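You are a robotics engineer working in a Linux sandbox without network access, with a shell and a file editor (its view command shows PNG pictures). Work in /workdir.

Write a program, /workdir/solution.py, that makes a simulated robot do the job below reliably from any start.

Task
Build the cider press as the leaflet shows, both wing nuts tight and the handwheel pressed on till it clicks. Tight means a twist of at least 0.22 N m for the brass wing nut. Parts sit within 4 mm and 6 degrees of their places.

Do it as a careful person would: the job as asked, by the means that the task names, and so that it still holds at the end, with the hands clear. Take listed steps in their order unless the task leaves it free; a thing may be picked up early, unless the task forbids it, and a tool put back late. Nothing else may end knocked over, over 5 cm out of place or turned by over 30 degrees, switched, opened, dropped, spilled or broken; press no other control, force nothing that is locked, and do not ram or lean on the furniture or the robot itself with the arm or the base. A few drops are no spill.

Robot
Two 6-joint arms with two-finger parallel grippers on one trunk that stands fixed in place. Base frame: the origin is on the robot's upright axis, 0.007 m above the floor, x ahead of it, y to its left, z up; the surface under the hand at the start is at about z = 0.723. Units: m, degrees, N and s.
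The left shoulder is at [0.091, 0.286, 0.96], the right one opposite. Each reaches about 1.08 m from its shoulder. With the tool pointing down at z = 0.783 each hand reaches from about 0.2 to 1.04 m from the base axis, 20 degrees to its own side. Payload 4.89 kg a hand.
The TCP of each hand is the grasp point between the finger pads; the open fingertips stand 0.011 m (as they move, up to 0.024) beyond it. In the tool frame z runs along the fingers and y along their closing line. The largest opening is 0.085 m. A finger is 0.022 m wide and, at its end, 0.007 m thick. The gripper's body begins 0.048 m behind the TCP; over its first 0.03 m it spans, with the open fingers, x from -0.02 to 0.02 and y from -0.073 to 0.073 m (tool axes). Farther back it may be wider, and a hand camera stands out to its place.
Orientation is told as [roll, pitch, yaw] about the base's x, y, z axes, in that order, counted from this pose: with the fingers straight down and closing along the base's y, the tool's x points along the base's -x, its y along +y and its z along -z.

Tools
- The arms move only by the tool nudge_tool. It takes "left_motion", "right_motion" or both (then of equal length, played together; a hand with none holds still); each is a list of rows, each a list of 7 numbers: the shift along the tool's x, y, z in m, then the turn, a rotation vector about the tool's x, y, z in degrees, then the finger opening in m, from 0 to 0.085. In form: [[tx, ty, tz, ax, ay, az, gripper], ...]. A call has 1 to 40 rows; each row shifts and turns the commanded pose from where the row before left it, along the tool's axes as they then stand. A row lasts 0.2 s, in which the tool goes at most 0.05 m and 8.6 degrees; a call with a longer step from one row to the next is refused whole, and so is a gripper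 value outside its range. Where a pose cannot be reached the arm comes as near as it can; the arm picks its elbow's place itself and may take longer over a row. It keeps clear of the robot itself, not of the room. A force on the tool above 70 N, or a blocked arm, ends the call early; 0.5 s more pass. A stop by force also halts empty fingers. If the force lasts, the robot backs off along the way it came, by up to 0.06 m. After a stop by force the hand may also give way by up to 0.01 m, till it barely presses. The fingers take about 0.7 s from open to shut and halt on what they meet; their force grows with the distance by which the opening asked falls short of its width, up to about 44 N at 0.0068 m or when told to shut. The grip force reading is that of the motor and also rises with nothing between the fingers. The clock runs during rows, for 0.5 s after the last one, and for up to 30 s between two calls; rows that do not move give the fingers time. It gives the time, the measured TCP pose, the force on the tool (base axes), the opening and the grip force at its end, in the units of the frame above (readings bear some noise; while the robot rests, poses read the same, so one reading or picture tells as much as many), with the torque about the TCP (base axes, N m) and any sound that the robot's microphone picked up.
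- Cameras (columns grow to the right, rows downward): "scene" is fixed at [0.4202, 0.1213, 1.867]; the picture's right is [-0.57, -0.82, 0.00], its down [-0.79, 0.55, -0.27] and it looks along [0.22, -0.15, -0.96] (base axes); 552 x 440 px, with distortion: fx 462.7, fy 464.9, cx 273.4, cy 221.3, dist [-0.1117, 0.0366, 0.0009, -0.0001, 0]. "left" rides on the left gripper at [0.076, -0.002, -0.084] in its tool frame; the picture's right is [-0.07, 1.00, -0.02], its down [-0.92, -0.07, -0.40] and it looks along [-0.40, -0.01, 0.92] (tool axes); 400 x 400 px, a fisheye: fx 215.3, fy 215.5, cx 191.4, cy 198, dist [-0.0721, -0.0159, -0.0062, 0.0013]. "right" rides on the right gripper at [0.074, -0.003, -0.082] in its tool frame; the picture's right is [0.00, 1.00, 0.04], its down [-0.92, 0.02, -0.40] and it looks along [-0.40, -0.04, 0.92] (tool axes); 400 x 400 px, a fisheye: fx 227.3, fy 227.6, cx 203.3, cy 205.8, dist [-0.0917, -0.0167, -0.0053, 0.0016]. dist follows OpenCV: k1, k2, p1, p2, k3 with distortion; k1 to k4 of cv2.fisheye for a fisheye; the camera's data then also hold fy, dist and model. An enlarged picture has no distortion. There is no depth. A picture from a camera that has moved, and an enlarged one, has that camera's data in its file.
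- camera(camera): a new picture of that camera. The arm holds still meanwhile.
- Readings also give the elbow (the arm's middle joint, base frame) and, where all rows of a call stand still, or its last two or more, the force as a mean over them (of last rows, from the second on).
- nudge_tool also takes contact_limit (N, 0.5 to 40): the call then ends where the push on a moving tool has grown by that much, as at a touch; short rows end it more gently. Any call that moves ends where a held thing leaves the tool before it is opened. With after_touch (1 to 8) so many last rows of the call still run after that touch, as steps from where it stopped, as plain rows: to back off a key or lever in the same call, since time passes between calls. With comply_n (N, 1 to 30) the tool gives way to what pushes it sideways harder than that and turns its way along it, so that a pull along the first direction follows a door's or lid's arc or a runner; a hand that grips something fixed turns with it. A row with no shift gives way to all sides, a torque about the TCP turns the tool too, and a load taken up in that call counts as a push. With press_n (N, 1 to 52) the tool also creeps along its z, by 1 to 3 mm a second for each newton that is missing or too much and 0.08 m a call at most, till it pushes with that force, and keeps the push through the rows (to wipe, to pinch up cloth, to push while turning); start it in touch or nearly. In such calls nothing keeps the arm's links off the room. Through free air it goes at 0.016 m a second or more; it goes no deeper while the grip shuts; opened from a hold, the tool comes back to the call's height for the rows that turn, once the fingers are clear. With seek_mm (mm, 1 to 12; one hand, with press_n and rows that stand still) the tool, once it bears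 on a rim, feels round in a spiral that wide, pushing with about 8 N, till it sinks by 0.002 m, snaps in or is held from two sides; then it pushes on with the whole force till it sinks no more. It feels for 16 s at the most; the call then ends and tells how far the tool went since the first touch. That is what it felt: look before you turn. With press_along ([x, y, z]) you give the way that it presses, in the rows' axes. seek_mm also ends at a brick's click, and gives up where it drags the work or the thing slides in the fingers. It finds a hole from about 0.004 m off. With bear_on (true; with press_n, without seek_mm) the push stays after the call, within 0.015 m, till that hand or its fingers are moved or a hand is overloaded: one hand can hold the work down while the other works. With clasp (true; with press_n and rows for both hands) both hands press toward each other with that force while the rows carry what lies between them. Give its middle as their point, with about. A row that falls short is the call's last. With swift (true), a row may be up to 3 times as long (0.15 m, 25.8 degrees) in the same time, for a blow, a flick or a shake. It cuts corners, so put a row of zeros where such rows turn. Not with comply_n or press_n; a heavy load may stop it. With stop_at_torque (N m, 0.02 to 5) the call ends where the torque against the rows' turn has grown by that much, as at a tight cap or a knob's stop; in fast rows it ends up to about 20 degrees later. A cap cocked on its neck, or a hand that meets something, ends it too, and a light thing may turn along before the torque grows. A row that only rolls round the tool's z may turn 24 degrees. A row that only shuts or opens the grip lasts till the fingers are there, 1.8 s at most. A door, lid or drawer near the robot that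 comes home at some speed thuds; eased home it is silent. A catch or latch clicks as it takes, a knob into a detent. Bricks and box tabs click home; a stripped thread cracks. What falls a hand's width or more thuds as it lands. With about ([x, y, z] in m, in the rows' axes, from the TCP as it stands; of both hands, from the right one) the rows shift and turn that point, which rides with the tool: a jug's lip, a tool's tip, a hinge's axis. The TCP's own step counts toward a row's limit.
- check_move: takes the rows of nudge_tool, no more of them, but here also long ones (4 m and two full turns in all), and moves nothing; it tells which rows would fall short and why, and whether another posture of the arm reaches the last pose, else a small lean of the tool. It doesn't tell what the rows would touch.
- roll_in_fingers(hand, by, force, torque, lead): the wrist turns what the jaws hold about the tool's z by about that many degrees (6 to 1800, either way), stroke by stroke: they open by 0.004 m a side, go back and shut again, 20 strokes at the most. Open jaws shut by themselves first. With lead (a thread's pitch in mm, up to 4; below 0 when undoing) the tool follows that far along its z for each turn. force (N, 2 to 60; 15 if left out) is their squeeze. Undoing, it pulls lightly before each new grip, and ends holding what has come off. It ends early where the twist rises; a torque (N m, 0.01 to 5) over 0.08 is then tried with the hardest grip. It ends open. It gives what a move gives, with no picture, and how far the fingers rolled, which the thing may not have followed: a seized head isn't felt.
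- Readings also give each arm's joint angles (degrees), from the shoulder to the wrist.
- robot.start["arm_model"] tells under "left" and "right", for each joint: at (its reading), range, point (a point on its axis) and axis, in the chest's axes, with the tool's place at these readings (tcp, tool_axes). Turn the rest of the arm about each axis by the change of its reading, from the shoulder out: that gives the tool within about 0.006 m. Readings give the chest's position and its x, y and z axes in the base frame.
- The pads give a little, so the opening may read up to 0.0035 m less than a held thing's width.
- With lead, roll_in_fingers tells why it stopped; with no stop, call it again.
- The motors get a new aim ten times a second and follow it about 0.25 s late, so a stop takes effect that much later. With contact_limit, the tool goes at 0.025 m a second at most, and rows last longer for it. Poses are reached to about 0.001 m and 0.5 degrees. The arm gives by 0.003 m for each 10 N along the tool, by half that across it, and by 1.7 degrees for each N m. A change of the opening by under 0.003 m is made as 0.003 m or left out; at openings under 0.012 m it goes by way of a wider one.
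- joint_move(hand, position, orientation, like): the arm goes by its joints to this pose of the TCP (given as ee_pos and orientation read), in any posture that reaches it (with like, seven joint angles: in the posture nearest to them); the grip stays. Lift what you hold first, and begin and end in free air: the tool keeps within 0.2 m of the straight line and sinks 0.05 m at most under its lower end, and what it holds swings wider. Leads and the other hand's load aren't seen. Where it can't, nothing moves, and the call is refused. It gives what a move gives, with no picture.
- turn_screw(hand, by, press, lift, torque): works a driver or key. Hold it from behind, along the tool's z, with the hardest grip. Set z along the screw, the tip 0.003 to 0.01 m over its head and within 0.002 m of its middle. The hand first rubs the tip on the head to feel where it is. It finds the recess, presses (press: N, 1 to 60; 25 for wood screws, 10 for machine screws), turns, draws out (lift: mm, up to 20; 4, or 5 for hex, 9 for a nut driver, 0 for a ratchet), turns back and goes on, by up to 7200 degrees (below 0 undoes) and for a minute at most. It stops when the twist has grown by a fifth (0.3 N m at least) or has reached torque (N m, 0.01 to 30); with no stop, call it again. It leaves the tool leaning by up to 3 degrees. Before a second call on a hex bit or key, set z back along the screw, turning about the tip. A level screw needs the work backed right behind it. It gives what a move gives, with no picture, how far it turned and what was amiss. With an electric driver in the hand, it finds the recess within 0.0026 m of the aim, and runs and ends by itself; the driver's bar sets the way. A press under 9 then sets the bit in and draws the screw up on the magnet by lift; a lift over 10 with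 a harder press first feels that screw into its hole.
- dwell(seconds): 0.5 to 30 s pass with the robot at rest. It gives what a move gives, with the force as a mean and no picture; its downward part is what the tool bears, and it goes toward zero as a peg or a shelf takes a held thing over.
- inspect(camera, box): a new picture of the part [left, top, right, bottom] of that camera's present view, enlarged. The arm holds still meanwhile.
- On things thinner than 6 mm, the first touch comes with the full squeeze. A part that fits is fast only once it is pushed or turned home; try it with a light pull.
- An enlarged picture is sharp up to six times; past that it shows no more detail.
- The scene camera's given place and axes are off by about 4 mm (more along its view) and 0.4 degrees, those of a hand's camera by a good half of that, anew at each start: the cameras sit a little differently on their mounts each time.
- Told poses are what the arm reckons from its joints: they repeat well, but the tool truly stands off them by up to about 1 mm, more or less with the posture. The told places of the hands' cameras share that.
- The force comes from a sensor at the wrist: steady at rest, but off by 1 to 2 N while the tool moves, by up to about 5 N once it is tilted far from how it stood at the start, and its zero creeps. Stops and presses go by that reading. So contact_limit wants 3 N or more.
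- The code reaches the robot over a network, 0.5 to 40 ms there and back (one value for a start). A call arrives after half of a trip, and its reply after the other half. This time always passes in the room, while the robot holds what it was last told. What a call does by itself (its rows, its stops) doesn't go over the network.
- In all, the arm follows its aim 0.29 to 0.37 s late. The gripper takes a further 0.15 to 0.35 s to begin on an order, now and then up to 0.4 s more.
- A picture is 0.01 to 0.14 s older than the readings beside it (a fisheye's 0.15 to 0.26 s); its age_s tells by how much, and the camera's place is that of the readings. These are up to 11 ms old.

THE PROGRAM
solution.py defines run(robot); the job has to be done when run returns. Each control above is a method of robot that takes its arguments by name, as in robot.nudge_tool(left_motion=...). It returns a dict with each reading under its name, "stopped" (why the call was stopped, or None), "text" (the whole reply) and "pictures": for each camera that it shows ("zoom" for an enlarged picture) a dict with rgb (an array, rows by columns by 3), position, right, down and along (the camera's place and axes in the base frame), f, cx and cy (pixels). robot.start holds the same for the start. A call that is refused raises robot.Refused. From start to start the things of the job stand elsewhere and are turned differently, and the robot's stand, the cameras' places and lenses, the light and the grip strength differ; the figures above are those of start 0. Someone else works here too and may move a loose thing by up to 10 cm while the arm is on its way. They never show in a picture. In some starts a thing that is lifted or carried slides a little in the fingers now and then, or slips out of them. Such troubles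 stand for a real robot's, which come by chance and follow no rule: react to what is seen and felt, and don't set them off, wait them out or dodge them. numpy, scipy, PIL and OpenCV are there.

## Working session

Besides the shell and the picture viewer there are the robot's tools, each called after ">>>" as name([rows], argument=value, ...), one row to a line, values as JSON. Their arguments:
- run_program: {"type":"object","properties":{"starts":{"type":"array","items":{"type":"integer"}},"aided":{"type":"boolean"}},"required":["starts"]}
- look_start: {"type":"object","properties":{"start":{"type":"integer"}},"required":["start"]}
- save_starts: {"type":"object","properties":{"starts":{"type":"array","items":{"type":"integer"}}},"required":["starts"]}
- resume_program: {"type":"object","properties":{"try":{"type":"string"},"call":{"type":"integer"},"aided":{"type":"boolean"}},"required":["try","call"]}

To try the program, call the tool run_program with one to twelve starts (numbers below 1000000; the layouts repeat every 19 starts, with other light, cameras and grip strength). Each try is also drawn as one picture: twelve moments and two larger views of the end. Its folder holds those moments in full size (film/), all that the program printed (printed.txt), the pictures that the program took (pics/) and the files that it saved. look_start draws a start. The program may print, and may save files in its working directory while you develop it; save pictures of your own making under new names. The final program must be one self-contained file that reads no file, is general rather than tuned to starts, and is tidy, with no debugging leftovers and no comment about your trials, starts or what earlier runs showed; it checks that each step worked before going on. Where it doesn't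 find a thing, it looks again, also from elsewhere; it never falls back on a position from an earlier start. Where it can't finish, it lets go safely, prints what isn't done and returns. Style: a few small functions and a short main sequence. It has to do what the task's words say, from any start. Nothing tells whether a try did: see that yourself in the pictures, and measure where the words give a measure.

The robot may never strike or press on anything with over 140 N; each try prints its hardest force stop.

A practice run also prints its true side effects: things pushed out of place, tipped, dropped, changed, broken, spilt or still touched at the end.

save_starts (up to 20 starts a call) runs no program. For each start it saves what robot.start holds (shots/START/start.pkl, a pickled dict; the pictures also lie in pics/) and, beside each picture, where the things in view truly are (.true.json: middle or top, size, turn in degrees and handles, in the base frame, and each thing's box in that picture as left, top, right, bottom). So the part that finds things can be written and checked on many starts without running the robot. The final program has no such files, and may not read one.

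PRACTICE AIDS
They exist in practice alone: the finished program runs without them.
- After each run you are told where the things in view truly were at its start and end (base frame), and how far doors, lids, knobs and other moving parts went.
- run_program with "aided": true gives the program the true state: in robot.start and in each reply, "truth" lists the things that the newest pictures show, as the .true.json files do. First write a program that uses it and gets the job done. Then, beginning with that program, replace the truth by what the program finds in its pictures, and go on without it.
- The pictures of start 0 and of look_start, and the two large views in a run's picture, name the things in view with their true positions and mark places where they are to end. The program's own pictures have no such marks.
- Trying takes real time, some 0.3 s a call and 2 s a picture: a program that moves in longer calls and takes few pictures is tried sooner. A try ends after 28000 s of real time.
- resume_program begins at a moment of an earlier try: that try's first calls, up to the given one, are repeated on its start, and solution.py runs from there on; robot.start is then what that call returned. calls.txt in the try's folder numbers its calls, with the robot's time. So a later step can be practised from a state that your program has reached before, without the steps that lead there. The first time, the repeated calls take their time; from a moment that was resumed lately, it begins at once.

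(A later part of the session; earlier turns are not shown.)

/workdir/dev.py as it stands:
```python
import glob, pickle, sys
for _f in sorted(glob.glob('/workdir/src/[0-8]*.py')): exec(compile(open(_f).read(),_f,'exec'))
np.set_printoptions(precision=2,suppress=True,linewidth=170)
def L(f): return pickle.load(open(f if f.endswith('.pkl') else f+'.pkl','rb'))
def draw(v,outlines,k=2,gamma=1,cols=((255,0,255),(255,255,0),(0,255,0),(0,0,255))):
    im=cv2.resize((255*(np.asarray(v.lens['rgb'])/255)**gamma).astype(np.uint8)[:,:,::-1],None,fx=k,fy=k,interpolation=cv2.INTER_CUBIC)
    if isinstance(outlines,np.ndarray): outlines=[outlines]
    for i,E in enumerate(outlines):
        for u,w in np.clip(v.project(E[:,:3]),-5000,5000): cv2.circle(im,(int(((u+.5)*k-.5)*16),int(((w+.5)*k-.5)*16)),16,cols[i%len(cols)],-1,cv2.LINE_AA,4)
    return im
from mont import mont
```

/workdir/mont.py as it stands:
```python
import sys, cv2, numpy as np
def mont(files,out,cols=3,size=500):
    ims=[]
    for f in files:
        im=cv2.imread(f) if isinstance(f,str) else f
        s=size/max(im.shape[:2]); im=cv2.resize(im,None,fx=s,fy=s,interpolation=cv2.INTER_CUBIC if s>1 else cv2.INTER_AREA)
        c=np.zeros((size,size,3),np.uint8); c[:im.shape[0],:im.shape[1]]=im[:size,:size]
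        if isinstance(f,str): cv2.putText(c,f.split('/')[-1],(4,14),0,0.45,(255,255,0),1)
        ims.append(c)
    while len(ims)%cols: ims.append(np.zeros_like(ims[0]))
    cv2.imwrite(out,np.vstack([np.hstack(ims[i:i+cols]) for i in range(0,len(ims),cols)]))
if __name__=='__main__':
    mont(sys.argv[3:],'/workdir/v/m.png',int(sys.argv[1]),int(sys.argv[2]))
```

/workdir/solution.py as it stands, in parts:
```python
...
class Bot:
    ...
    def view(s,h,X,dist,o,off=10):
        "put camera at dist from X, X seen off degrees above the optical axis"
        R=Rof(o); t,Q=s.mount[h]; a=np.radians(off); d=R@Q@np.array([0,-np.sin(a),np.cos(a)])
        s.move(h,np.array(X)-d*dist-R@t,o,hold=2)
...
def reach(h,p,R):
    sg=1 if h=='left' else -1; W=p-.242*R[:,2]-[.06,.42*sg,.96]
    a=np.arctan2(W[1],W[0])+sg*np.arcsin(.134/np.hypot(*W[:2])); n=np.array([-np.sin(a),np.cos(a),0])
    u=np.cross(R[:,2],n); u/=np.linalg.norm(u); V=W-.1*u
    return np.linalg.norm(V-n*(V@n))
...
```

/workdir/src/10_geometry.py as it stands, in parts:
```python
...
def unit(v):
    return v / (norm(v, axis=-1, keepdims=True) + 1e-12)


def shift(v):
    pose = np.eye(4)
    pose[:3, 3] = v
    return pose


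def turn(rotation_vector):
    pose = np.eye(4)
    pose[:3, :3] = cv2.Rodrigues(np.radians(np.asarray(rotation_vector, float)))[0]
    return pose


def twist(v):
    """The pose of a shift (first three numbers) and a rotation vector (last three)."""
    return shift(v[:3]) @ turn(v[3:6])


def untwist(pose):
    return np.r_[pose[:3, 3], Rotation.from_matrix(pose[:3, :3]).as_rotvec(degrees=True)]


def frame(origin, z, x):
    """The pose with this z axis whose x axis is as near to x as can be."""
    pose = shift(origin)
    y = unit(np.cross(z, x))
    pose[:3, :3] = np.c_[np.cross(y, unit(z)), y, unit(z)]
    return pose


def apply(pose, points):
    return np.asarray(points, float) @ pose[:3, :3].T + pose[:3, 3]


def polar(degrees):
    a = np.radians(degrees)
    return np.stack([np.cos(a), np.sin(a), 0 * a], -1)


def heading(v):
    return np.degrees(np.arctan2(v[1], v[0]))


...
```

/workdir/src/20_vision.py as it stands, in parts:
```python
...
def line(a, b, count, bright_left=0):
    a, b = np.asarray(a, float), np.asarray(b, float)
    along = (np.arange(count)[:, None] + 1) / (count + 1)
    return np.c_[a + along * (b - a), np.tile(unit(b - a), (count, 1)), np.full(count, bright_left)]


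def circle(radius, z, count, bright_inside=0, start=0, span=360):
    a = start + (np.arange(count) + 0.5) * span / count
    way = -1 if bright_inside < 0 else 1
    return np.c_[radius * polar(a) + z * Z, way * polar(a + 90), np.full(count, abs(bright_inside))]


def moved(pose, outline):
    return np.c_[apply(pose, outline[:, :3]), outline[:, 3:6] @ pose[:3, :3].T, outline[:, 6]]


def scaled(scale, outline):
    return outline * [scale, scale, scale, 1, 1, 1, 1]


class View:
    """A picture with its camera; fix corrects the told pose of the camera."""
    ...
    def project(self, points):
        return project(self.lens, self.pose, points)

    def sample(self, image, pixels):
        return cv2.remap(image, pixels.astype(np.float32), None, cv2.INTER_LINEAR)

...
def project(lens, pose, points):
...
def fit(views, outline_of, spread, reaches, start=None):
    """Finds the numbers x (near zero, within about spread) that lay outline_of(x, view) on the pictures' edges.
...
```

```bash
cd /workdir
cat >> src/20_vision.py <<'EOF'
def ground(centre, half, step):
    """A level grid of points; rows run along x and columns along y."""
    u, v = np.meshgrid(*[np.arange(-h, h + 0.1, step) for h in np.broadcast_to(half, 2)], indexing="ij")
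    return centre + np.stack([u, v, 0 * u], -1)


def edge_field(view, grid, blur):
    """The picture's edges on a level grid, as cosine and sine of twice their direction, faint ones weighing less."""
    pixels = view.project(grid)
    rgb = cv2.GaussianBlur(view.sample(view.rgb, pixels), (0, 0), blur)
    du, dv = np.gradient(rgb, axis=(0, 1)) / (norm(rgb, axis=2, keepdims=True) + 30)
    field = np.stack([(dv * dv - du * du).sum(2), -2 * (du * dv).sum(2)])
    in_sight = cv2.erode(view.sample(view.clear, pixels), np.ones((7, 7))) > 0.99
    return (field / (norm(field, axis=0) + 0.008 ** 2) * in_sight).astype(np.float32)


def scan(views, grid, outlines, count, apart, blur=1.0):
    """The best places on the grid for any of these flat outlines: (score, point, index of the outline)."""
    step = norm(grid[1, 0] - grid[0, 0])
    fields = [edge_field(view, grid, blur) for view in views]
    scores = []
    for outline in outlines:
        cells = np.rint(outline[:, :2] / step).astype(int)
        half = abs(cells).max()
        stencil = np.zeros((2, 2 * half + 1, 2 * half + 1), np.float32)
        for layer, value in zip(stencil, (outline[:, 3] ** 2 - outline[:, 4] ** 2, 2 * outline[:, 3] * outline[:, 4])):
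            np.add.at(layer, tuple((cells + half).T), value / len(outline))
        each = [sum(cv2.filter2D(f, -1, s, borderType=cv2.BORDER_CONSTANT) for f, s in zip(field, stencil))
                for field in fields]
        scores.append(np.mean([s + cv2.dilate(s, np.ones((3, 3))) for s in each], 0) / 2)
    which = np.argmax(scores, 0)
    return [(score, grid[cell], which[cell]) for score, cell in peaks(np.max(scores, 0), count, apart / step)]


def peaks(scores, count, apart):
    scores = scores.copy()
    for _ in range(count):
        cell = np.unravel_index(scores.argmax(), scores.shape)
        yield scores[cell], cell
        cv2.circle(scores, (int(cell[1]), int(cell[0])), int(apart), -9, -1)


def green(rgb):
    return (rgb[..., 1] - np.maximum(rgb[..., 0], rgb[..., 2]) > 0.12 * (rgb[..., 1] + 10)).astype(np.float32)


EOF
cat > src/30_arm.py <<'EOF'
# ---------------------------------------------------------------- arms

DOWN = turn(180 * Y)
OPEN = 85
STRETCH = 805


class Trouble(Exception):
    pass


def tip_depth(opening):
    """How far the fingertips stand beyond the TCP."""
    return np.sqrt(57.15 ** 2 - (opening / 2 - 5.7) ** 2) - 33


class Arm:
    def __init__(self, robot, name):
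        self.robot, self.name = robot, name
        self.side = 1 if name == "left" else -1
        self.shoulder = np.array([60, 420 * self.side, 960])
        self.read(robot.start)
        self.aim, self.opening = self.at, min(self.width, OPEN)
        self.lens = robot.start["pictures"][name]
        self.mount, self.fix = inv(self.at) @ View(self.lens).pose, np.eye(4)

    def read(self, reply):
        self.reply = reply
        self.at = shift(1000 * np.array(reply[self.name + "_ee_pos"]))
        self.at[:3, :3] = Rotation.from_euler("xyz", reply[self.name + "_orientation"], degrees=True).as_matrix()
        self.at = self.at @ DOWN
        self.force = np.array(reply[self.name + "_wrist_force"])
        self.torque = np.array(reply[self.name + "_wrist_torque"])
        self.width = 1000 * reply[self.name + "_width"]

    def wrist(self, point, z):
        """The last wrist joint, the direction in which the wrist reaches it, and the normal of the arm's plane."""
        joint = point - 242 * z
        out = joint - self.shoulder
        plane = polar(heading(out) + self.side * np.degrees(np.arcsin(min(134 / norm(out[:2]), 1))) + 90)
        return joint, unit(np.cross(z, plane)), plane

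    def stretch(self, pose):
        """The distance from the shoulder to the end of the forearm."""
        joint, outward, plane = self.wrist(pose[:3, 3], pose[:3, 2])
        return norm(np.cross(joint - 100 * outward - self.shoulder, plane))

    def posed(self, point, z, spin):
        return frame(point, z, -self.wrist(point, z)[1]) @ turn(spin * Z)

    def spin(self, pose):
        """The angle of the last joint."""
        return heading((inv(self.posed(pose[:3, 3], pose[:3, 2], 0)) @ pose)[:3, 0])

    def drawn_in(self, pose):
        """The pose, shifted toward the shoulder as far as needed to be within reach."""
        inward = unit((self.shoulder - pose[:3, 3]) * [1, 1, 0])
        return next((p for p in (shift(d * inward) @ pose for d in range(0, 500, 5)) if self.stretch(p) < STRETCH), pose)

    def path(self, start, goal, pace):
        """Poses, a row apart, on a straight way that keeps the last joint within its range."""
        ends = np.array([np.r_[pose[:3, 3], pose[:3, 2], self.spin(pose)] for pose in (start, goal)])
        for count in range(int(norm(ends[1, :3] - ends[0, :3]) / pace) + 1, 1000):
            steps = np.linspace(*ends, count + 1)
            poses = [self.posed(s[:3], unit(s[3:6]), s[6]) for s in steps]
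            if all(np.trace(a[:3, :3].T @ b[:3, :3]) > 1 + 2 * polar(8.3)[0] for a, b in zip(poses, poses[1:])):
                return poses[1:]

    def play(self, poses, **options):
        """Plays one row for each pose; returns why it was stopped, or None."""
        for first in range(0, len(poses), 40):
            batch = poses[first:first + 40]
            steps = [untwist(inv(a) @ b) for a, b in zip([self.aim] + batch, batch)]
            rows = [np.r_[step[:3] / 1000, step[3:], self.opening / 1000].tolist() for step in steps]
            self.read(self.robot.nudge_tool(**{self.name + "_motion": rows}, **options))
            gave_way = self.reply["stopped"] or "press_n" in options or "comply_n" in options
            self.aim = self.at if gave_way else batch[-1]
            if self.reply["stopped"]:
                return self.reply["stopped"]

    def move(self, *goals, pace=45, rest=1, **options):
        poses = [self.aim]
        for goal in goals:
            poses += self.path(poses[-1], goal, pace)
        return self.play(poses[1:] + poses[-1:] * rest, **options)

    def grip(self, opening):
        self.opening = float(np.clip(opening, 0, OPEN))
        self.play([self.aim] * 2)

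    def look(self, points, margin=5):
        """An enlarged view of these points from where the hand is."""
        return zoom(self.robot, self.name, self.lens, self.at @ self.mount @ self.fix, self.fix, points, margin)

    def viewpoint(self, target, distance, slant=0, aside=0, spin=0):
        """A pose from which the camera sees the target clear of the fingers; slanted more where reach is short."""
        for slant in range(slant, 70, 2):
            pose = turn(heading(target - self.shoulder) * Z) @ turn([aside, -slant, 0]) @ turn(spin * Z)
            eye = target + distance * pose[:3, 2]
            pose = shift(eye) @ pose @ turn(10 * Y) @ DOWN @ shift(-self.mount[:3, 3])
            if self.stretch(pose) < STRETCH - 10:
                break
        return pose


def zoom(robot, camera, lens, pose, fix, points, margin):
    pixels = project(lens, pose, points)
    pad = margin * lens["f"] / norm(points[0] - pose[:3, 3])
    size = np.array(np.shape(lens["rgb"])[1::-1])
    low = np.clip(pixels.min(0) - pad, 0, size - 30)
    high = np.clip(pixels.max(0) + pad, low + 30, size)
    return View(robot.inspect(camera=camera, box=np.r_[low, high].tolist())["pictures"]["zoom"], fix)


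EOF
cat > src/40_press.py <<'EOF'
# ---------------------------------------------------------------- the press's base
# Sizes are those of a press with 100 mm staves; the press at hand is larger or smaller by its scale.
# The base's frame lies on the board under the ring's middle, with y toward the left post.

RING_TOP, POST_OUT, POST_SHOULDER, POST_TIP = 37, 110, 157, 183


def ring_outline():
    """The top edges of the twelve pockets and of the tray round them."""
    inner, near, far, outer, half = 46.3, 50.1, 60.4, 63.8, 10.8
    edges = [((outer, -17), (outer, 17), 4), ((inner, 12), (inner, -12), 4), ((near, -half), (near, half), 4),
             ((far, half), (far, -half), 4), ((near, half), (far, half), 2), ((far, -half), (near, -half), 2)]
    pocket = np.vstack([line([*a, 0], [*b, 0], count, 1) for a, b, count in edges])
    return np.vstack([moved(turn(a * Z), pocket) for a in range(15, 360, 30)] + [circle(77.3, -2.1, 48, -1)])


def pad_outline():
    """The edges of the open fingers' pads, in the tool's frame."""
    one = np.vstack([line([11, 43.87, 7], [11, 43.87, -24], 10, 1), line([11, 48.94, -24], [11, 48.94, 2], 10, 1),
                     line([9, 43.87, -26.3], [9, 48.94, -26.3], 5, 1), line([-7, 42.5, 11], [7, 42.5, 11], 6, 1),
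                     line([-11, 42.5, -22], [-11, 42.5, 7], 8, 1)])
    return np.vstack([one, one * [1, -1, 1, -1, 1, -1, 1]])


RING, PADS = ring_outline(), pad_outline()


def green_disc(views, grid):
    """Where the round green tray is on the grid."""
    step = norm(grid[1, 0] - grid[0, 0])
    radius = norm(ground(np.zeros(3), 96, step), axis=2)
    inside, around = radius < 80, (radius > 85) & (radius < 96)
    stencil = inside / inside.sum() - 0.4 * around / around.sum()
    scores = np.max([cv2.filter2D(green(v.sample(v.rgb, v.project(grid))), -1, stencil) for v in views], 0)
    score, cell = next(peaks(scores, 1, 1))
    if score < 0.5:
        raise Trouble("the press's base is not in sight")
    return grid[cell]


def calibrate(arm, near, distance):
    """Corrects the hand camera's mount by the pads and by the ring from several sides.

    Returns the pose of the ring's top and the press's scale."""
    views = []
    for slant, aside, spin in ((35, 0, 0), (10, 25, 80), (0, 0, 0), (10, -25, -80)):
        arm.move(arm.viewpoint(near, distance + slant + abs(aside), slant, aside, spin), rest=2)
        views.insert(0 if slant == 0 else len(views), arm.look(near + 85 * polar(np.arange(0, 360, 30))))
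        if slant == 0:
            tool, pads = arm.at, arm.look(apply(arm.at, PADS[:, :3]))
    near = green_disc(views[:1], ground(near, 120, 1.5))
    yaws = np.arange(-15, 15, 2)
    _, near, best = scan(views[:1], ground(near, 100, 1), [moved(turn(a * Z), RING) for a in yaws], 1, 1)[0]
    x, _ = fit(views[:1], lambda x, v: moved(shift(near) @ twist(x), RING), [30, 30, 30, 0, 0, 30], (4, 3, 2, 1),
               yaws[best] * np.eye(6)[5])
    ring, ray = shift(near) @ twist(x), near + x[:3] - views[0].eye

    def agreement(scale):
        at = lambda x, v: moved(shift(ray * (scale - 1) + x) @ ring, scaled(scale, RING))
        return sum(fit([view], at, [1, 1, 1], (2.5, 1))[1][0] for view in views[1:])

    def outline_of(x, view):
        undo = view.pose @ inv(twist(x[:6])) @ inv(view.pose)
        if view is pads:
            return moved(undo @ tool @ twist(x[13:19]), PADS)
        wander = x[19:].reshape(-1, 3)[views.index(view)]
        return moved(undo @ shift(wander) @ ring @ twist(x[6:12]), scaled(scale + x[12], RING))

    scale = max(np.arange(0.9, 1.1, 0.008), key=agreement)
    ring = shift(ray * (scale - 1)) @ ring
    spread = np.r_[[2.5] * 3, [0.25] * 3, 10, 10, 10, 0, 0, 5, 0.03, [0.1] * 3, [0.05] * 3, [0.25] * 12]
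    x, _ = max((fit([pads], outline_of, spread * (np.arange(31) < 3), (4, 3, 2, 1), np.r_[a, b, 0, [0] * 28])
                for a, b in product((-3, 0, 3), repeat=2)), key=lambda found: found[1])
    x, shares = fit(views + [pads], outline_of, spread, (3, 2, 1.5, 1, 0.7), x)
    if min(shares) < 0.55:
        raise Trouble("the press's base can't be made out")
    arm.fix = arm.fix @ twist(x[:6])
    return ring @ twist(x[6:12]), scale + x[12]


EOF
cat > build.sh <<'EOF'
#!/bin/bash
cd /workdir; cat src/[0-8]*.py "$@" > solution.py; python3 -m py_compile solution.py
EOF
chmod +x build.sh
cat > dbg.py <<'EOF'
import pickle, time
_n=[0]; _zoom=zoom
def zoom(robot,camera,lens,pose,fix,points,margin):
    v=_zoom(robot,camera,lens,pose,fix,points,margin); _n[0]+=1; v.n=_n[0]
    pickle.dump((v.lens,fix),open('v%03d.pkl'%_n[0],'wb')); return v
LOG=open('log.txt','w',buffering=1)
np.set_printoptions(precision=2,suppress=True,linewidth=200)
def log(*a): print(*a,file=LOG)
def show(arm,tag=''):
    l=arm.reply; log(tag,'t',l['t'],arm.at[:3,3],l[arm.name+'_orientation'],'F',arm.force,'T',arm.torque,'w',round(arm.width,1),l[arm.name+'_finger_force'],l['stopped'] or '',{k:v for k,v in l.items() if not k.startswith(('left_','right_','chest','left joints','right joints')) and k not in ('text','t','stopped','pictures','truth','arm_model')} or '')
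def truth(rep,name,near=None):
    ts=[t for t in rep.get('truth',[]) if name in t['name']]
    if near is not None: ts=sorted(ts,key=lambda t:norm(np.array(t['centre'])*1000-near))[:1]
    return [(t['centre'],t['yaw'],t['tilt']) for t in ts]
def box_outline(half,eye,spacing=4):
    out=[]
    for k in range(3):
        i,j=(k+1)%3,(k+2)%3
        for a,b in product((-1,1),repeat=2):
            if a*eye[i]>half[i] or b*eye[j]>half[j]:
                c=np.zeros(3); c[i]=a*half[i]; c[j]=b*half[j]; d=np.eye(3)[k]*half[k]
                out.append(line(c-d,c+d,6 if half[k]<8 else 10))
    return np.vstack(out)
EOF
cat > e1.py <<'EOF'
def run(robot):
    arms=[Arm(robot,n) for n in ('left','right')]
    park=lambda a:a.move(shift([520,a.side*480,1100])@DOWN)
    for a in arms: park(a)
    near=green_disc([View(p) for p in robot.start['pictures'].values()],ground(np.array([800,50,778]),[300,500],3))
    for a in arms[::-1]:
        t=time.process_time(); a.ring,a.scale=calibrate(a,near,360); log(untwist(a.ring),a.scale,untwist(a.fix),time.process_time()-t); show(a); park(a)
    pickle.dump([(a.ring,a.scale,a.fix,a.mount,a.lens) for a in arms],open('cal.pkl','wb'))
    a=arms[0]; s=np.mean([a.scale for a in arms]); base=a.ring@shift(-37*s*Z); half=np.array([10.3,4.6,49.8])*s
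    st=[t for t in robot.start['truth'] if 'stave' in t['name'] and t['centre'][1]>0]
    offs=[(0,0),(1,0),(0,1),(2,0),(0,2),(1.5,-1.5)]
    for k,t in enumerate(st):
        P=shift([t['centre'][0]*1000,t['centre'][1]*1000,base[2,3]+50*s])@turn((t['yaw']%180-180)*Z)
        G=shift((50*s+2)*Z)@DOWN
        a.opening=26; a.move(shift(170*Z)@P@G,shift(45*Z)@P@G,rest=2)
        v=a.look(apply(P,box_outline(half,apply(inv(P),a.at[:3,3]-P[:3,0]*75))[:,:3]))
        x,q=fit([v],lambda x,v:moved(P@twist(x),box_outline(half,apply(inv(P),v.eye))),[5,5,0,0,0,5],(3,2,1,.7)); P=P@twist(x); log('stave',k,x,q)
        a.move(P@G,contact_limit=5); show(a,'down'); a.grip(0); show(a,'grip'); H=inv(a.at)@P; H[1,3]=0
        H=shift(H[:3,3])@inv(DOWN)
        a.move(shift(210*Z)@P@G)
        phi=[195,165,135,105,75,45][k]
        goal=base@turn(phi*Z)@shift([55.25*s,0,(37+50)*s])@turn(-90*Z)
        a.move(shift(175*Z)@goal@inv(H),shift(5*Z)@goal@inv(H),rest=2)
        Q=a.at@H; v=a.look(apply(Q,[[0,15,-60],[0,-15,-60],[10,0,50],[-20,0,-60]]))
        x,q=fit([v],lambda x,v:moved(Q@twist(x),box_outline(half,apply(inv(Q),v.eye))),[1,1,1,.3,.5,.3],(2,1,.7)); log('inhand',x,q)
        y,q=fit([v],lambda x,v:moved(a.ring@twist(x),scaled(s,RING)),[1,1,1,0,0,0],(2,1,.7)); log('ring',y,q)
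        goal=goal@shift([*offs[k],0])
        a.move(shift(-30*Z)@goal@inv(H),contact_limit=6,pace=3); show(a,'ins'); log('   rel',untwist(inv(goal)@a.at@H),truth(a.reply,'stave',goal[:3,3]))
        if (a.at@H)[2,3]>goal[2,3]-15:
            a.play([a.aim]*3,press_n=10,seek_mm=4); show(a,'seek'); log('   rel',untwist(inv(goal)@a.at@H),truth(a.reply,'stave',goal[:3,3]))
        a.grip(18); show(a,'open'); a.move(shift(200*Z)@a.aim); log(truth(a.reply,'stave',goal[:3,3]))
EOF
./build.sh dbg.py e1.py
```

```text
(no output)
```

>>> run_program(starts=[0], aided=true)

```text
start 0: the program crashed; ended at 32 s after 21 calls; force stops 0; side effects: none; picture: runs/006_start0/film.png
truly, at the start (base frame, m): drain plate middle [0.847, 0.181, 0.748], turned -119.0 degrees; black foot hoop middle [0.875, 0.337, 0.751], turned -79.0 degrees; steel top hoop middle [0.831, -0.451, 0.742], turned -153.0 degrees; screw beam middle [0.894, -0.01, 0.78], turned -84.0 degrees; oak stave middle [0.672, 0.188, 0.786], turned 89.0 degrees; oak stave middle [0.673, 0.24, 0.786], turned 88.0 degrees; oak stave middle [0.657, 0.307, 0.786], turned -87.0 degrees; oak stave middle [0.71, 0.194, 0.786], turned -107.0 degrees; oak stave middle [0.713, 0.252, 0.786], turned 76.0 degrees; oak stave middle [0.717, 0.319, 0.786], turned 82.0 degrees; oak stave middle [0.637, -0.205, 0.786], turned 93.0 degrees; oak stave middle [0.641, -0.273, 0.786], turned 92.0 degrees; oak stave middle [0.659, -0.329, 0.786], turned 89.0 degrees; oak stave middle [0.719, -0.228, 0.786], turned 90.0 degrees; oak stave middle [0.718, -0.272, 0.786], turned 85.0 degrees; oak stave middle [0.717, -0.34, 0.786], turned 92.0 degrees
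truly, at the end (base frame, m): drain plate middle [0.847, 0.181, 0.748], turned -119.0 degrees; black foot hoop middle [0.875, 0.337, 0.751], turned -79.0 degrees; steel top hoop middle [0.831, -0.451, 0.742], turned -153.0 degrees; screw beam middle [0.894, -0.01, 0.78], turned -84.0 degrees; oak stave middle [0.672, 0.188, 0.786], turned 89.0 degrees; oak stave middle [0.673, 0.24, 0.786], turned 88.0 degrees; oak stave middle [0.657, 0.307, 0.786], turned -87.0 degrees; oak stave middle [0.71, 0.194, 0.786], turned -107.0 degrees; oak stave middle [0.713, 0.252, 0.786], turned 76.0 degrees; oak stave middle [0.717, 0.319, 0.786], turned 82.0 degrees; oak stave middle [0.637, -0.205, 0.786], turned 93.0 degrees; oak stave middle [0.641, -0.273, 0.786], turned 92.0 degrees; oak stave middle [0.659, -0.329, 0.786], turned 89.0 degrees; oak stave middle [0.719, -0.228, 0.786], turned 90.0 degrees; oak stave middle [0.718, -0.272, 0.786], turned 85.0 degrees; oak stave middle [0.717, -0.34, 0.786], turned 92.0 degrees
Traceback (most recent call last):
  File "solution.py", line 447, in run
    t=time.process_time(); a.ring,a.scale=calibrate(a,near,360); log(untwist(a.ring),a.scale,untwist(a.fix),time.process_time()-t); show(a); park(a)
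                                          ~~~~~~~~~^^^^^^^^^^^^
  File "solution.py", line 413, in calibrate
    raise Trouble("the press's base can't be made out")
<run_path>.Trouble: the press's base can't be made out
```

```bash
cd /workdir; cat >> dev.py <<'EOF'
def V(run,n):
    d=glob.glob(f'/workdir/runs/{run}*')[0] if not run[-1].isdigit() or '_' not in run else f'/workdir/runs/{run}'
    return View(*L(d+'/v%03d'%n))
def sheet(run,ns,cols=5,size=380):
    ims=[]
    for n in ns:
        im=np.asarray(V(run,n).lens['rgb'])[:,:,::-1].copy(); cv2.putText(im,str(n),(4,16),0,.6,(255,255,0),2); ims.append(im)
    mont(ims,'/workdir/v/m.png',cols,size)
EOF
cat runs/006_start0/log.txt; cat runs/006_start0/calls.txt | tr '\n' ';'; python3 -c "
from dev import *
sheet('006',range(1,11),5,300)"
```

```text
[734.13 -13.44 772.12   0.     0.    -1.38] 1.0209331836928726 [ 1.57 -0.86 -1.88  0.03 -0.02 -0.07] 0.647186805
 t 16.2 [ 659.1   26.1 1073.5] [5.6, -16.4, -49.4] F [-0.1  0.4 -0.3] T [-0.05 -0.02 -0.01] w 85.1 0.1  
1 1.6 s nudge_tool;2 3.8 s nudge_tool;3 6.9 s nudge_tool;4 6.9 s inspect;5 9.9 s nudge_tool;6 9.9 s inspect;7 13.2 s nudge_tool;8 13.2 s inspect;9 13.2 s inspect;10 16.2 s nudge_tool;11 16.2 s inspect;12 20.0 s nudge_tool;13 23.0 s nudge_tool;14 23.0 s inspect;15 26.0 s nudge_tool;16 26.0 s inspect;17 29.0 s nudge_tool;18 29.1 s inspect;19 29.1 s inspect;20 32.1 s nudge_tool;21 32.1 s inspect;
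```

View /workdir/v/m.png

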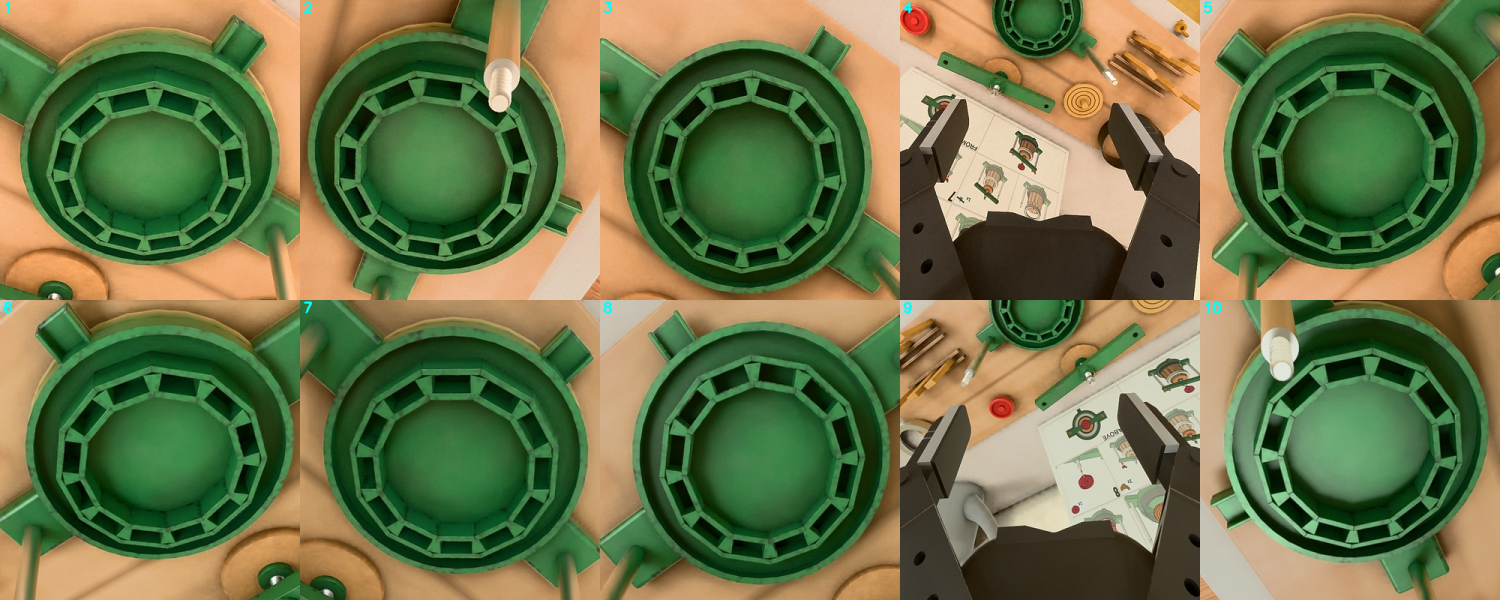

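```bash
cd /workdir; python3 - <<'EOF'
import re
s=open('src/40_press.py').read()
a=s.index('def calibrate'); 
new='''def survey_ring(arm, near, distance):
    """Corrects the hand camera's mount; returns the pose of the ring's top and the press's scale."""
    views = []
    for slant, aside, spin in ((35, 0, 0), (10, 25, 80), (10, -25, -80), (0, 0, 0)):
        arm.move(arm.viewpoint(near, distance + slant + abs(aside), slant, aside, spin), rest=2)
        views.insert(0, arm.look(near + 85 * polar(np.arange(0, 360, 30))))
    fix, ring, scale = calibrate(views, arm.look(apply(arm.at, PADS[:, :3])), arm.at, *rough_ring(views, near))
    arm.fix = arm.fix @ fix
    return ring, scale


def rough_ring(views, near):
    """The ring as the first view shows it, at the depth and scale on which the other views agree."""
    near = green_disc(views[:1], ground(near, 120, 1.5))
    yaws = np.arange(-15, 15, 2)
    _, near, best = scan(views[:1], ground(near, 100, 1), [moved(turn(a * Z), RING) for a in yaws], 1, 1)[0]
    ring = shift(near) @ turn(yaws[best] * Z)
    x, _ = fit(views[:1], lambda x, v: moved(ring @ twist(x), RING), [30, 30, 30, 0, 0, 30], (4, 3, 2, 1))
    ring = ring @ twist(x)
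    ray = ring[:3, 3] - views[0].eye

    def agreement(scale):
        outline = moved(shift(ray * (scale - 1)) @ ring, scaled(scale, RING))
        return sum(fit([view], lambda x, v: moved(shift(x), outline), [1, 1, 1], (2.5, 1))[1][0] for view in views[1:])

    scale = max(np.arange(0.9, 1.1, 0.008), key=agreement)
    return shift(ray * (scale - 1)) @ ring, scale


def calibrate(views, pads, tool, ring, scale):
    """Fits the error of the camera's mount, the ring's pose and the scale to the views of the ring and of the pads."""
    def outline_of(x, view):
        undo = view.pose @ inv(twist(x[:6])) @ inv(view.pose)
        if view is pads:
            return moved(undo @ tool @ twist(x[13:19]), PADS)
        wander = x[19:].reshape(-1, 3)[views.index(view)]
        return moved(undo @ shift(wander) @ ring @ twist(x[6:12]), scaled(scale + x[12], RING))

    spread = np.r_[[2.5] * 3, [0.25] * 3, 10, 10, 10, 0, 0, 5, 0.03, [0.1] * 3, [0.05] * 3, [0.25] * 12]
    x, _ = max((fit([pads], outline_of, spread * (np.arange(31) < 3), (4, 3, 2, 1), np.r_[a, b, [0] * 29])
                for a, b in product((-3, 0, 3), repeat=2)), key=lambda found: found[1])
    x, shares = fit(views + [pads], outline_of, spread, (4, 3, 3, 2, 1.5, 1, 0.7), x)
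    print(x[:6],np.array(shares),abs(x[19:]).max())
    if min(shares) < 0.55:
        raise Trouble("the press's base can't be made out")
    return twist(x[:6]), ring @ twist(x[6:12]), scale + x[12]


'''
open('src/40_press.py','w').write(s[:a]+new)
EOF
cat > t5.py <<'EOF'
from dev import *
st=L('shots/0/start')
class R: start=st
ims=[]
for name,o in (('right',0),('left',5)):
    a=Arm(R,name); vs=[V('006',o+i) for i in (3,1,2,5)]; pads=V('006',o+4); tool=pads.pose@inv(a.mount)
    r,s=rough_ring(vs,np.array([737,-16,778.])); print(untwist(r),s)
    try: fix,r,s=calibrate(vs,pads,tool,r,s); print(untwist(r),s)
    except Trouble: print('fail'); fix=np.eye(4)
    ims.append(draw(View(pads.lens,fix),moved(tool,PADS),4,.7)[450:1000])
cv2.imwrite('v/m.png',np.vstack(ims))
EOF
python3 t5.py
```

```text
[735.93 -14.33 776.92   0.     0.    -1.4 ] 1.004
[ 2.01 -1.37 -0.73  0.01 -0.09 -0.02] [0.92 0.87 0.85 0.85 0.82] 0.7088312446762594
[734.1  -13.45 772.01   0.     0.    -1.44] 1.0179842190325172
[735.84 -13.03 770.93   0.     0.    -1.26] 1.036
[-0.51  1.44  3.62  0.23 -0.31  0.03] [0.88 0.86 0.84 0.84 0.92] 0.2326990866340458
[734.67 -15.24 772.1    0.     0.    -1.44] 1.023199277455943
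```

View /workdir/v/m.png

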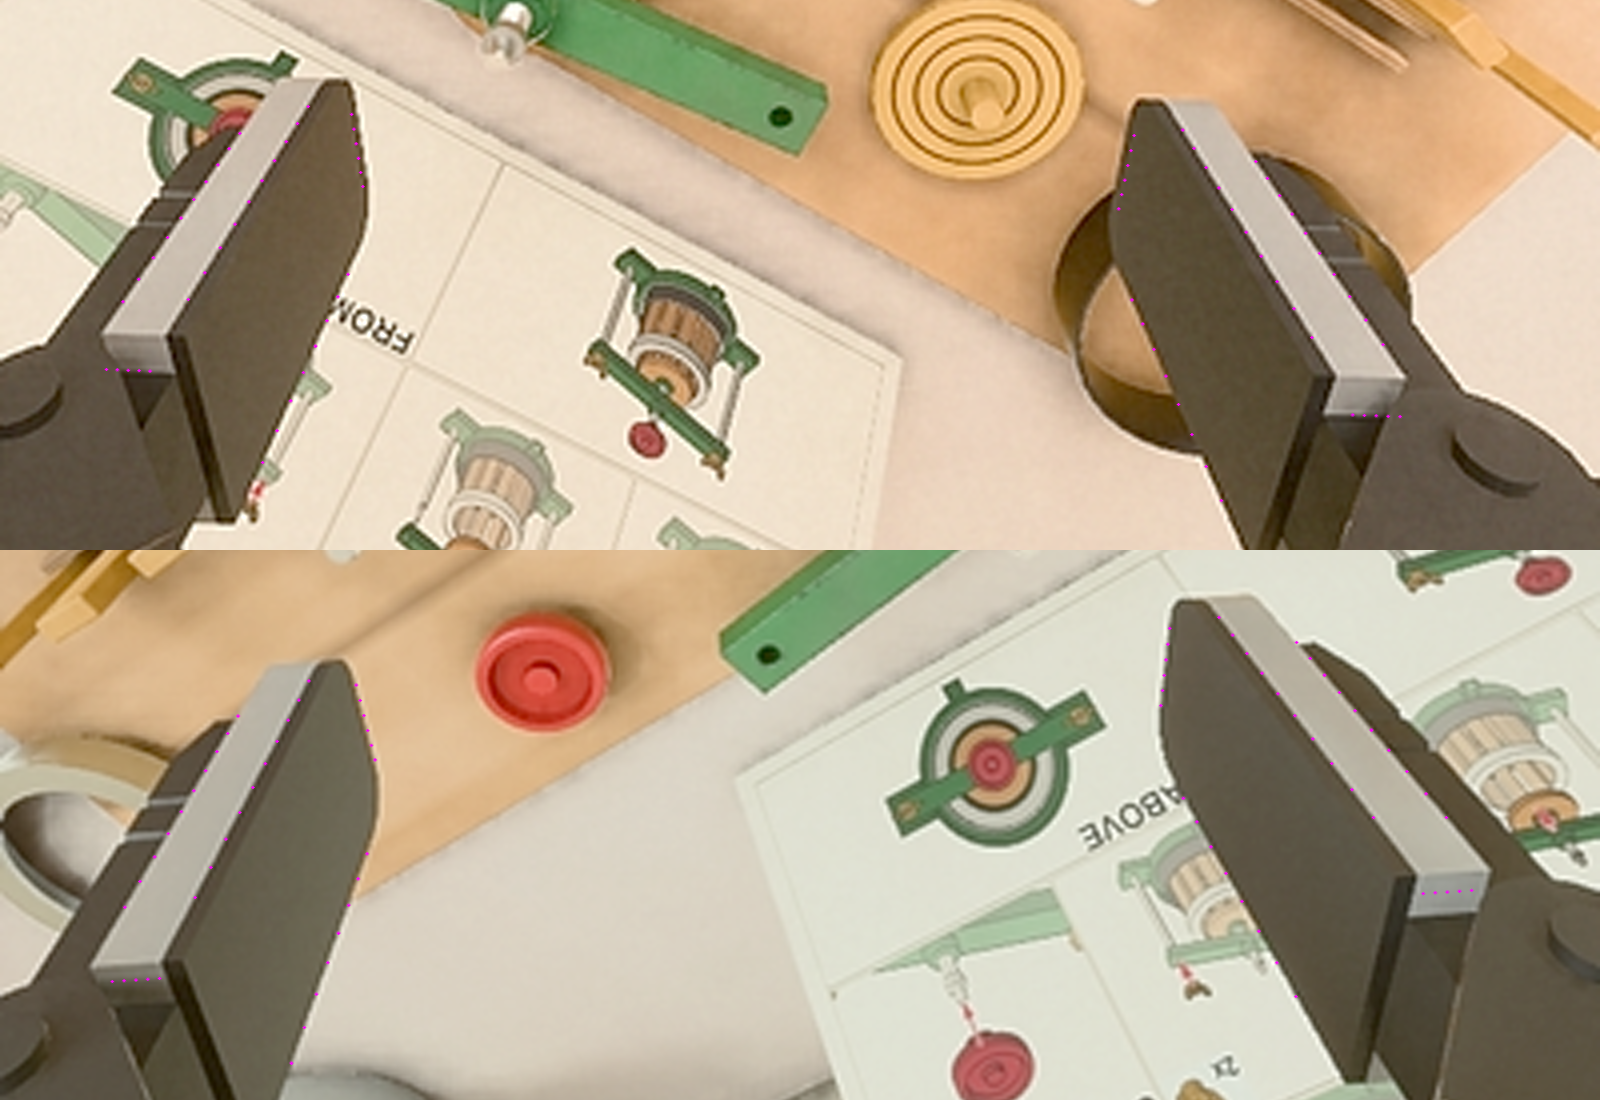

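```bash
cd /workdir; python3 - <<'EOF'
s=open('src/40_press.py').read()
s=s.replace('''                     line([9, 43.87, -26.3], [9, 48.94, -26.3], 5, 1), line([-7, 42.5, 11], [7, 42.5, 11], 6, 1),
                     line([-11, 42.5, -22], [-11, 42.5, 7], 8, 1)])''','''                     line([-8, 42.5, 11], [8, 42.5, 11], 10, 1), line([-11, 42.5, -22], [-11, 42.5, 7], 10, 1)])''')
s=s.replace('''        views.insert(0, arm.look(''','''        if not views:
            arm.fix = arm.fix @ mount_by_pads(arm.look(apply(arm.at, PADS[:, :3])), arm.at)
        views.insert(0, arm.look(''')
s=s.replace('''def rough_ring(''','''def mount_by_pads(view, tool):
    outline_of = lambda x, v: moved(shift(-view.pose[:3, :3] @ x) @ tool, PADS)
    fits = [fit([view], outline_of, [3, 3, 3], (3, 2, 1.5, 1), start) for start in product((-4, 0, 4), repeat=3)]
    return shift(max(fits, key=lambda found: found[1])[0])


def rough_ring(''')
s=s.replace('''    x, _ = max((fit([pads], outline_of, spread * (np.arange(31) < 3), (4, 3, 2, 1), np.r_[a, b, [0] * 29])
                for a, b in product((-3, 0, 3), repeat=2)), key=lambda found: found[1])
''','').replace("(4, 3, 3, 2, 1.5, 1, 0.7), x)","(3, 2, 1.5, 1, 0.7))").replace("np.r_[[2.5] * 3","np.r_[[1] * 3")
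s=s.replace("    print(x[:6],np.array(shares),abs(x[19:]).max())\n","")
open('src/40_press.py','w').write(s)
EOF
cat > t5.py <<'EOF'
from dev import *
for s,h in product((0,2,7,16),('right','left')):
    d=f'runs/005_start{s}/'; B=L(d+'B')*1000
    if (s,h)==(7,'left'): continue
    for k in (0,5):
        p=L(d+f'{h}_f{k}'); t,R=p['tcp']; tool=np.eye(4); tool[:3,:3]=R; tool[:3,3]=t*1000
        f0=mount_by_pads(View(p),tool); vs=[View(L(d+f'{h}_b{i}'),f0) for i in ((0,1,2,5) if k else (0,3,4,5))]
        r,sc=rough_ring(vs,B); fix,r,sc2=calibrate(vs,View(p,f0),tool,r,sc); print(s,h,f0[:3,3],untwist(fix),round(sc,3),round(sc2,4),r[:3,3])
EOF
python3 t5.py; sed -i 's/calibrate(a,near,360)/survey_ring(a,near,360)/' e1.py; ./build.sh dbg.py e1.py
```

```text
0 right [ 1.7  -0.23 -2.21] [ 0.26  0.05 -0.01  0.1  -0.08  0.07] 1.02 1.0221 [734.09 -13.68 771.89]
0 right [ 1.5  -0.65 -2.68] [ 0.2  -0.19  0.06 -0.09 -0.08  0.03] 1.02 1.0215 [734.3  -14.02 772.88]
0 left [-1.2   1.06  3.66] [ 0.35  0.24 -0.09  0.18 -0.22 -0.05] 1.028 1.0261 [734.98 -15.02 771.6 ]
0 left [-1.31  1.05  3.73] [ 0.13  0.15  0.22  0.22 -0.17 -0.12] 1.02 1.0265 [734.67 -14.8  770.63]
2 right [0.64 1.06 6.55] [-0.26  0.07 -0.    0.07  0.13 -0.03] 0.972 0.9804 [811.8   67.79 784.02]
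2 right [0.97 0.92 6.52] [-0.15  0.01  0.01  0.02  0.07 -0.02] 0.98 0.9819 [812.02  68.03 783.95]
2 left [0.14 3.08 0.75] [-0.17  0.22 -0.04  0.21  0.1   0.  ] 0.988 0.9817 [811.54  67.36 783.09]
2 left [0.16 3.01 0.72] [-0.13  0.13 -0.01  0.13  0.08  0.01] 0.988 0.98 [811.68  67.22 783.79]
7 right [1.37 0.11 2.87] [-0.13  0.22 -0.02  0.24  0.05  0.02] 0.972 0.9836 [855.23  63.28 787.18]
7 right [0.99 0.6  2.79] [-0.04  0.21 -0.01  0.21  0.07  0.1 ] 0.98 0.9819 [855.39  63.33 788.25]
16 right [ 1.14 -1.29 -1.51] [-0.38 -0.22  0.08 -0.13  0.18 -0.03] 0.956 0.9703 [820.74 227.25 785.14]
16 right [ 0.82 -1.36 -1.89] [-0.29 -0.16  0.13 -0.03  0.19  0.05] 0.972 0.9737 [820.95 227.3  783.73]
16 left [-1.    2.82 -0.09] [ 0.04 -0.09  0.   -0.04 -0.06 -0.07] 0.972 0.9705 [820.14 226.57 783.74]
16 left [-1.11  2.85 -0.14] [-0.02 -0.1   0.   -0.05 -0.04 -0.08] 0.972 0.9712 [820.35 226.51 783.8 ]
```

>>> run_program(starts=[0], aided=true)

```text
start 0: the program ran to its end; ended at 206 s after 88 calls; force stops 0; side effects: none; picture: runs/007_start0/film.png
truly, at the start (base frame, m): drain plate middle [0.847, 0.181, 0.748], turned -119.0 degrees; black foot hoop middle [0.875, 0.337, 0.751], turned -79.0 degrees; steel top hoop middle [0.831, -0.451, 0.742], turned -153.0 degrees; screw beam middle [0.894, -0.01, 0.78], turned -84.0 degrees; oak stave middle [0.672, 0.188, 0.786], turned 89.0 degrees; oak stave middle [0.673, 0.24, 0.786], turned 88.0 degrees; oak stave middle [0.657, 0.307, 0.786], turned -87.0 degrees; oak stave middle [0.71, 0.194, 0.786], turned -107.0 degrees; oak stave middle [0.713, 0.252, 0.786], turned 76.0 degrees; oak stave middle [0.717, 0.319, 0.786], turned 82.0 degrees; oak stave middle [0.637, -0.205, 0.786], turned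 93.0 degrees; oak stave middle [0.641, -0.273, 0.786], turned 92.0 degrees; oak stave middle [0.659, -0.329, 0.786], turned 89.0 degrees; oak stave middle [0.719, -0.228, 0.786], turned 90.0 degrees; oak stave middle [0.718, -0.272, 0.786], turned 85.0 degrees; oak stave middle [0.717, -0.34, 0.786], turned 92.0 degrees
truly, at the end (base frame, m): drain plate middle [0.847, 0.181, 0.748], turned -119.0 degrees; black foot hoop middle [0.875, 0.337, 0.751], turned -79.0 degrees; steel top hoop middle [0.831, -0.452, 0.742], turned -153.0 degrees; screw beam middle [0.894, -0.01, 0.78], turned -84.0 degrees; oak stave middle [0.68, -0.027, 0.804], turned -76.0 degrees; oak stave middle [0.68, 0.002, 0.804], turned -106.0 degrees; oak stave middle [0.696, 0.027, 0.804], turned 44.0 degrees; oak stave middle [0.721, 0.041, 0.804], turned 14.0 degrees; oak stave middle [0.75, 0.041, 0.804], turned 164.0 degrees; oak stave middle [0.776, 0.025, 0.804], turned 134.0 degrees; oak stave middle [0.637, -0.205, 0.786], turned 93.0 degrees; oak stave middle [0.641, -0.273, 0.786], turned 92.0 degrees; oak stave middle [0.659, -0.329, 0.786], turned 89.0 degrees; oak stave middle [0.72, -0.229, 0.786], turned 90.0 degrees; oak stave middle [0.719, -0.272, 0.786], turned 85.0 degrees; oak stave middle [0.717, -0.34, 0.786], turned 92.0 degrees
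```

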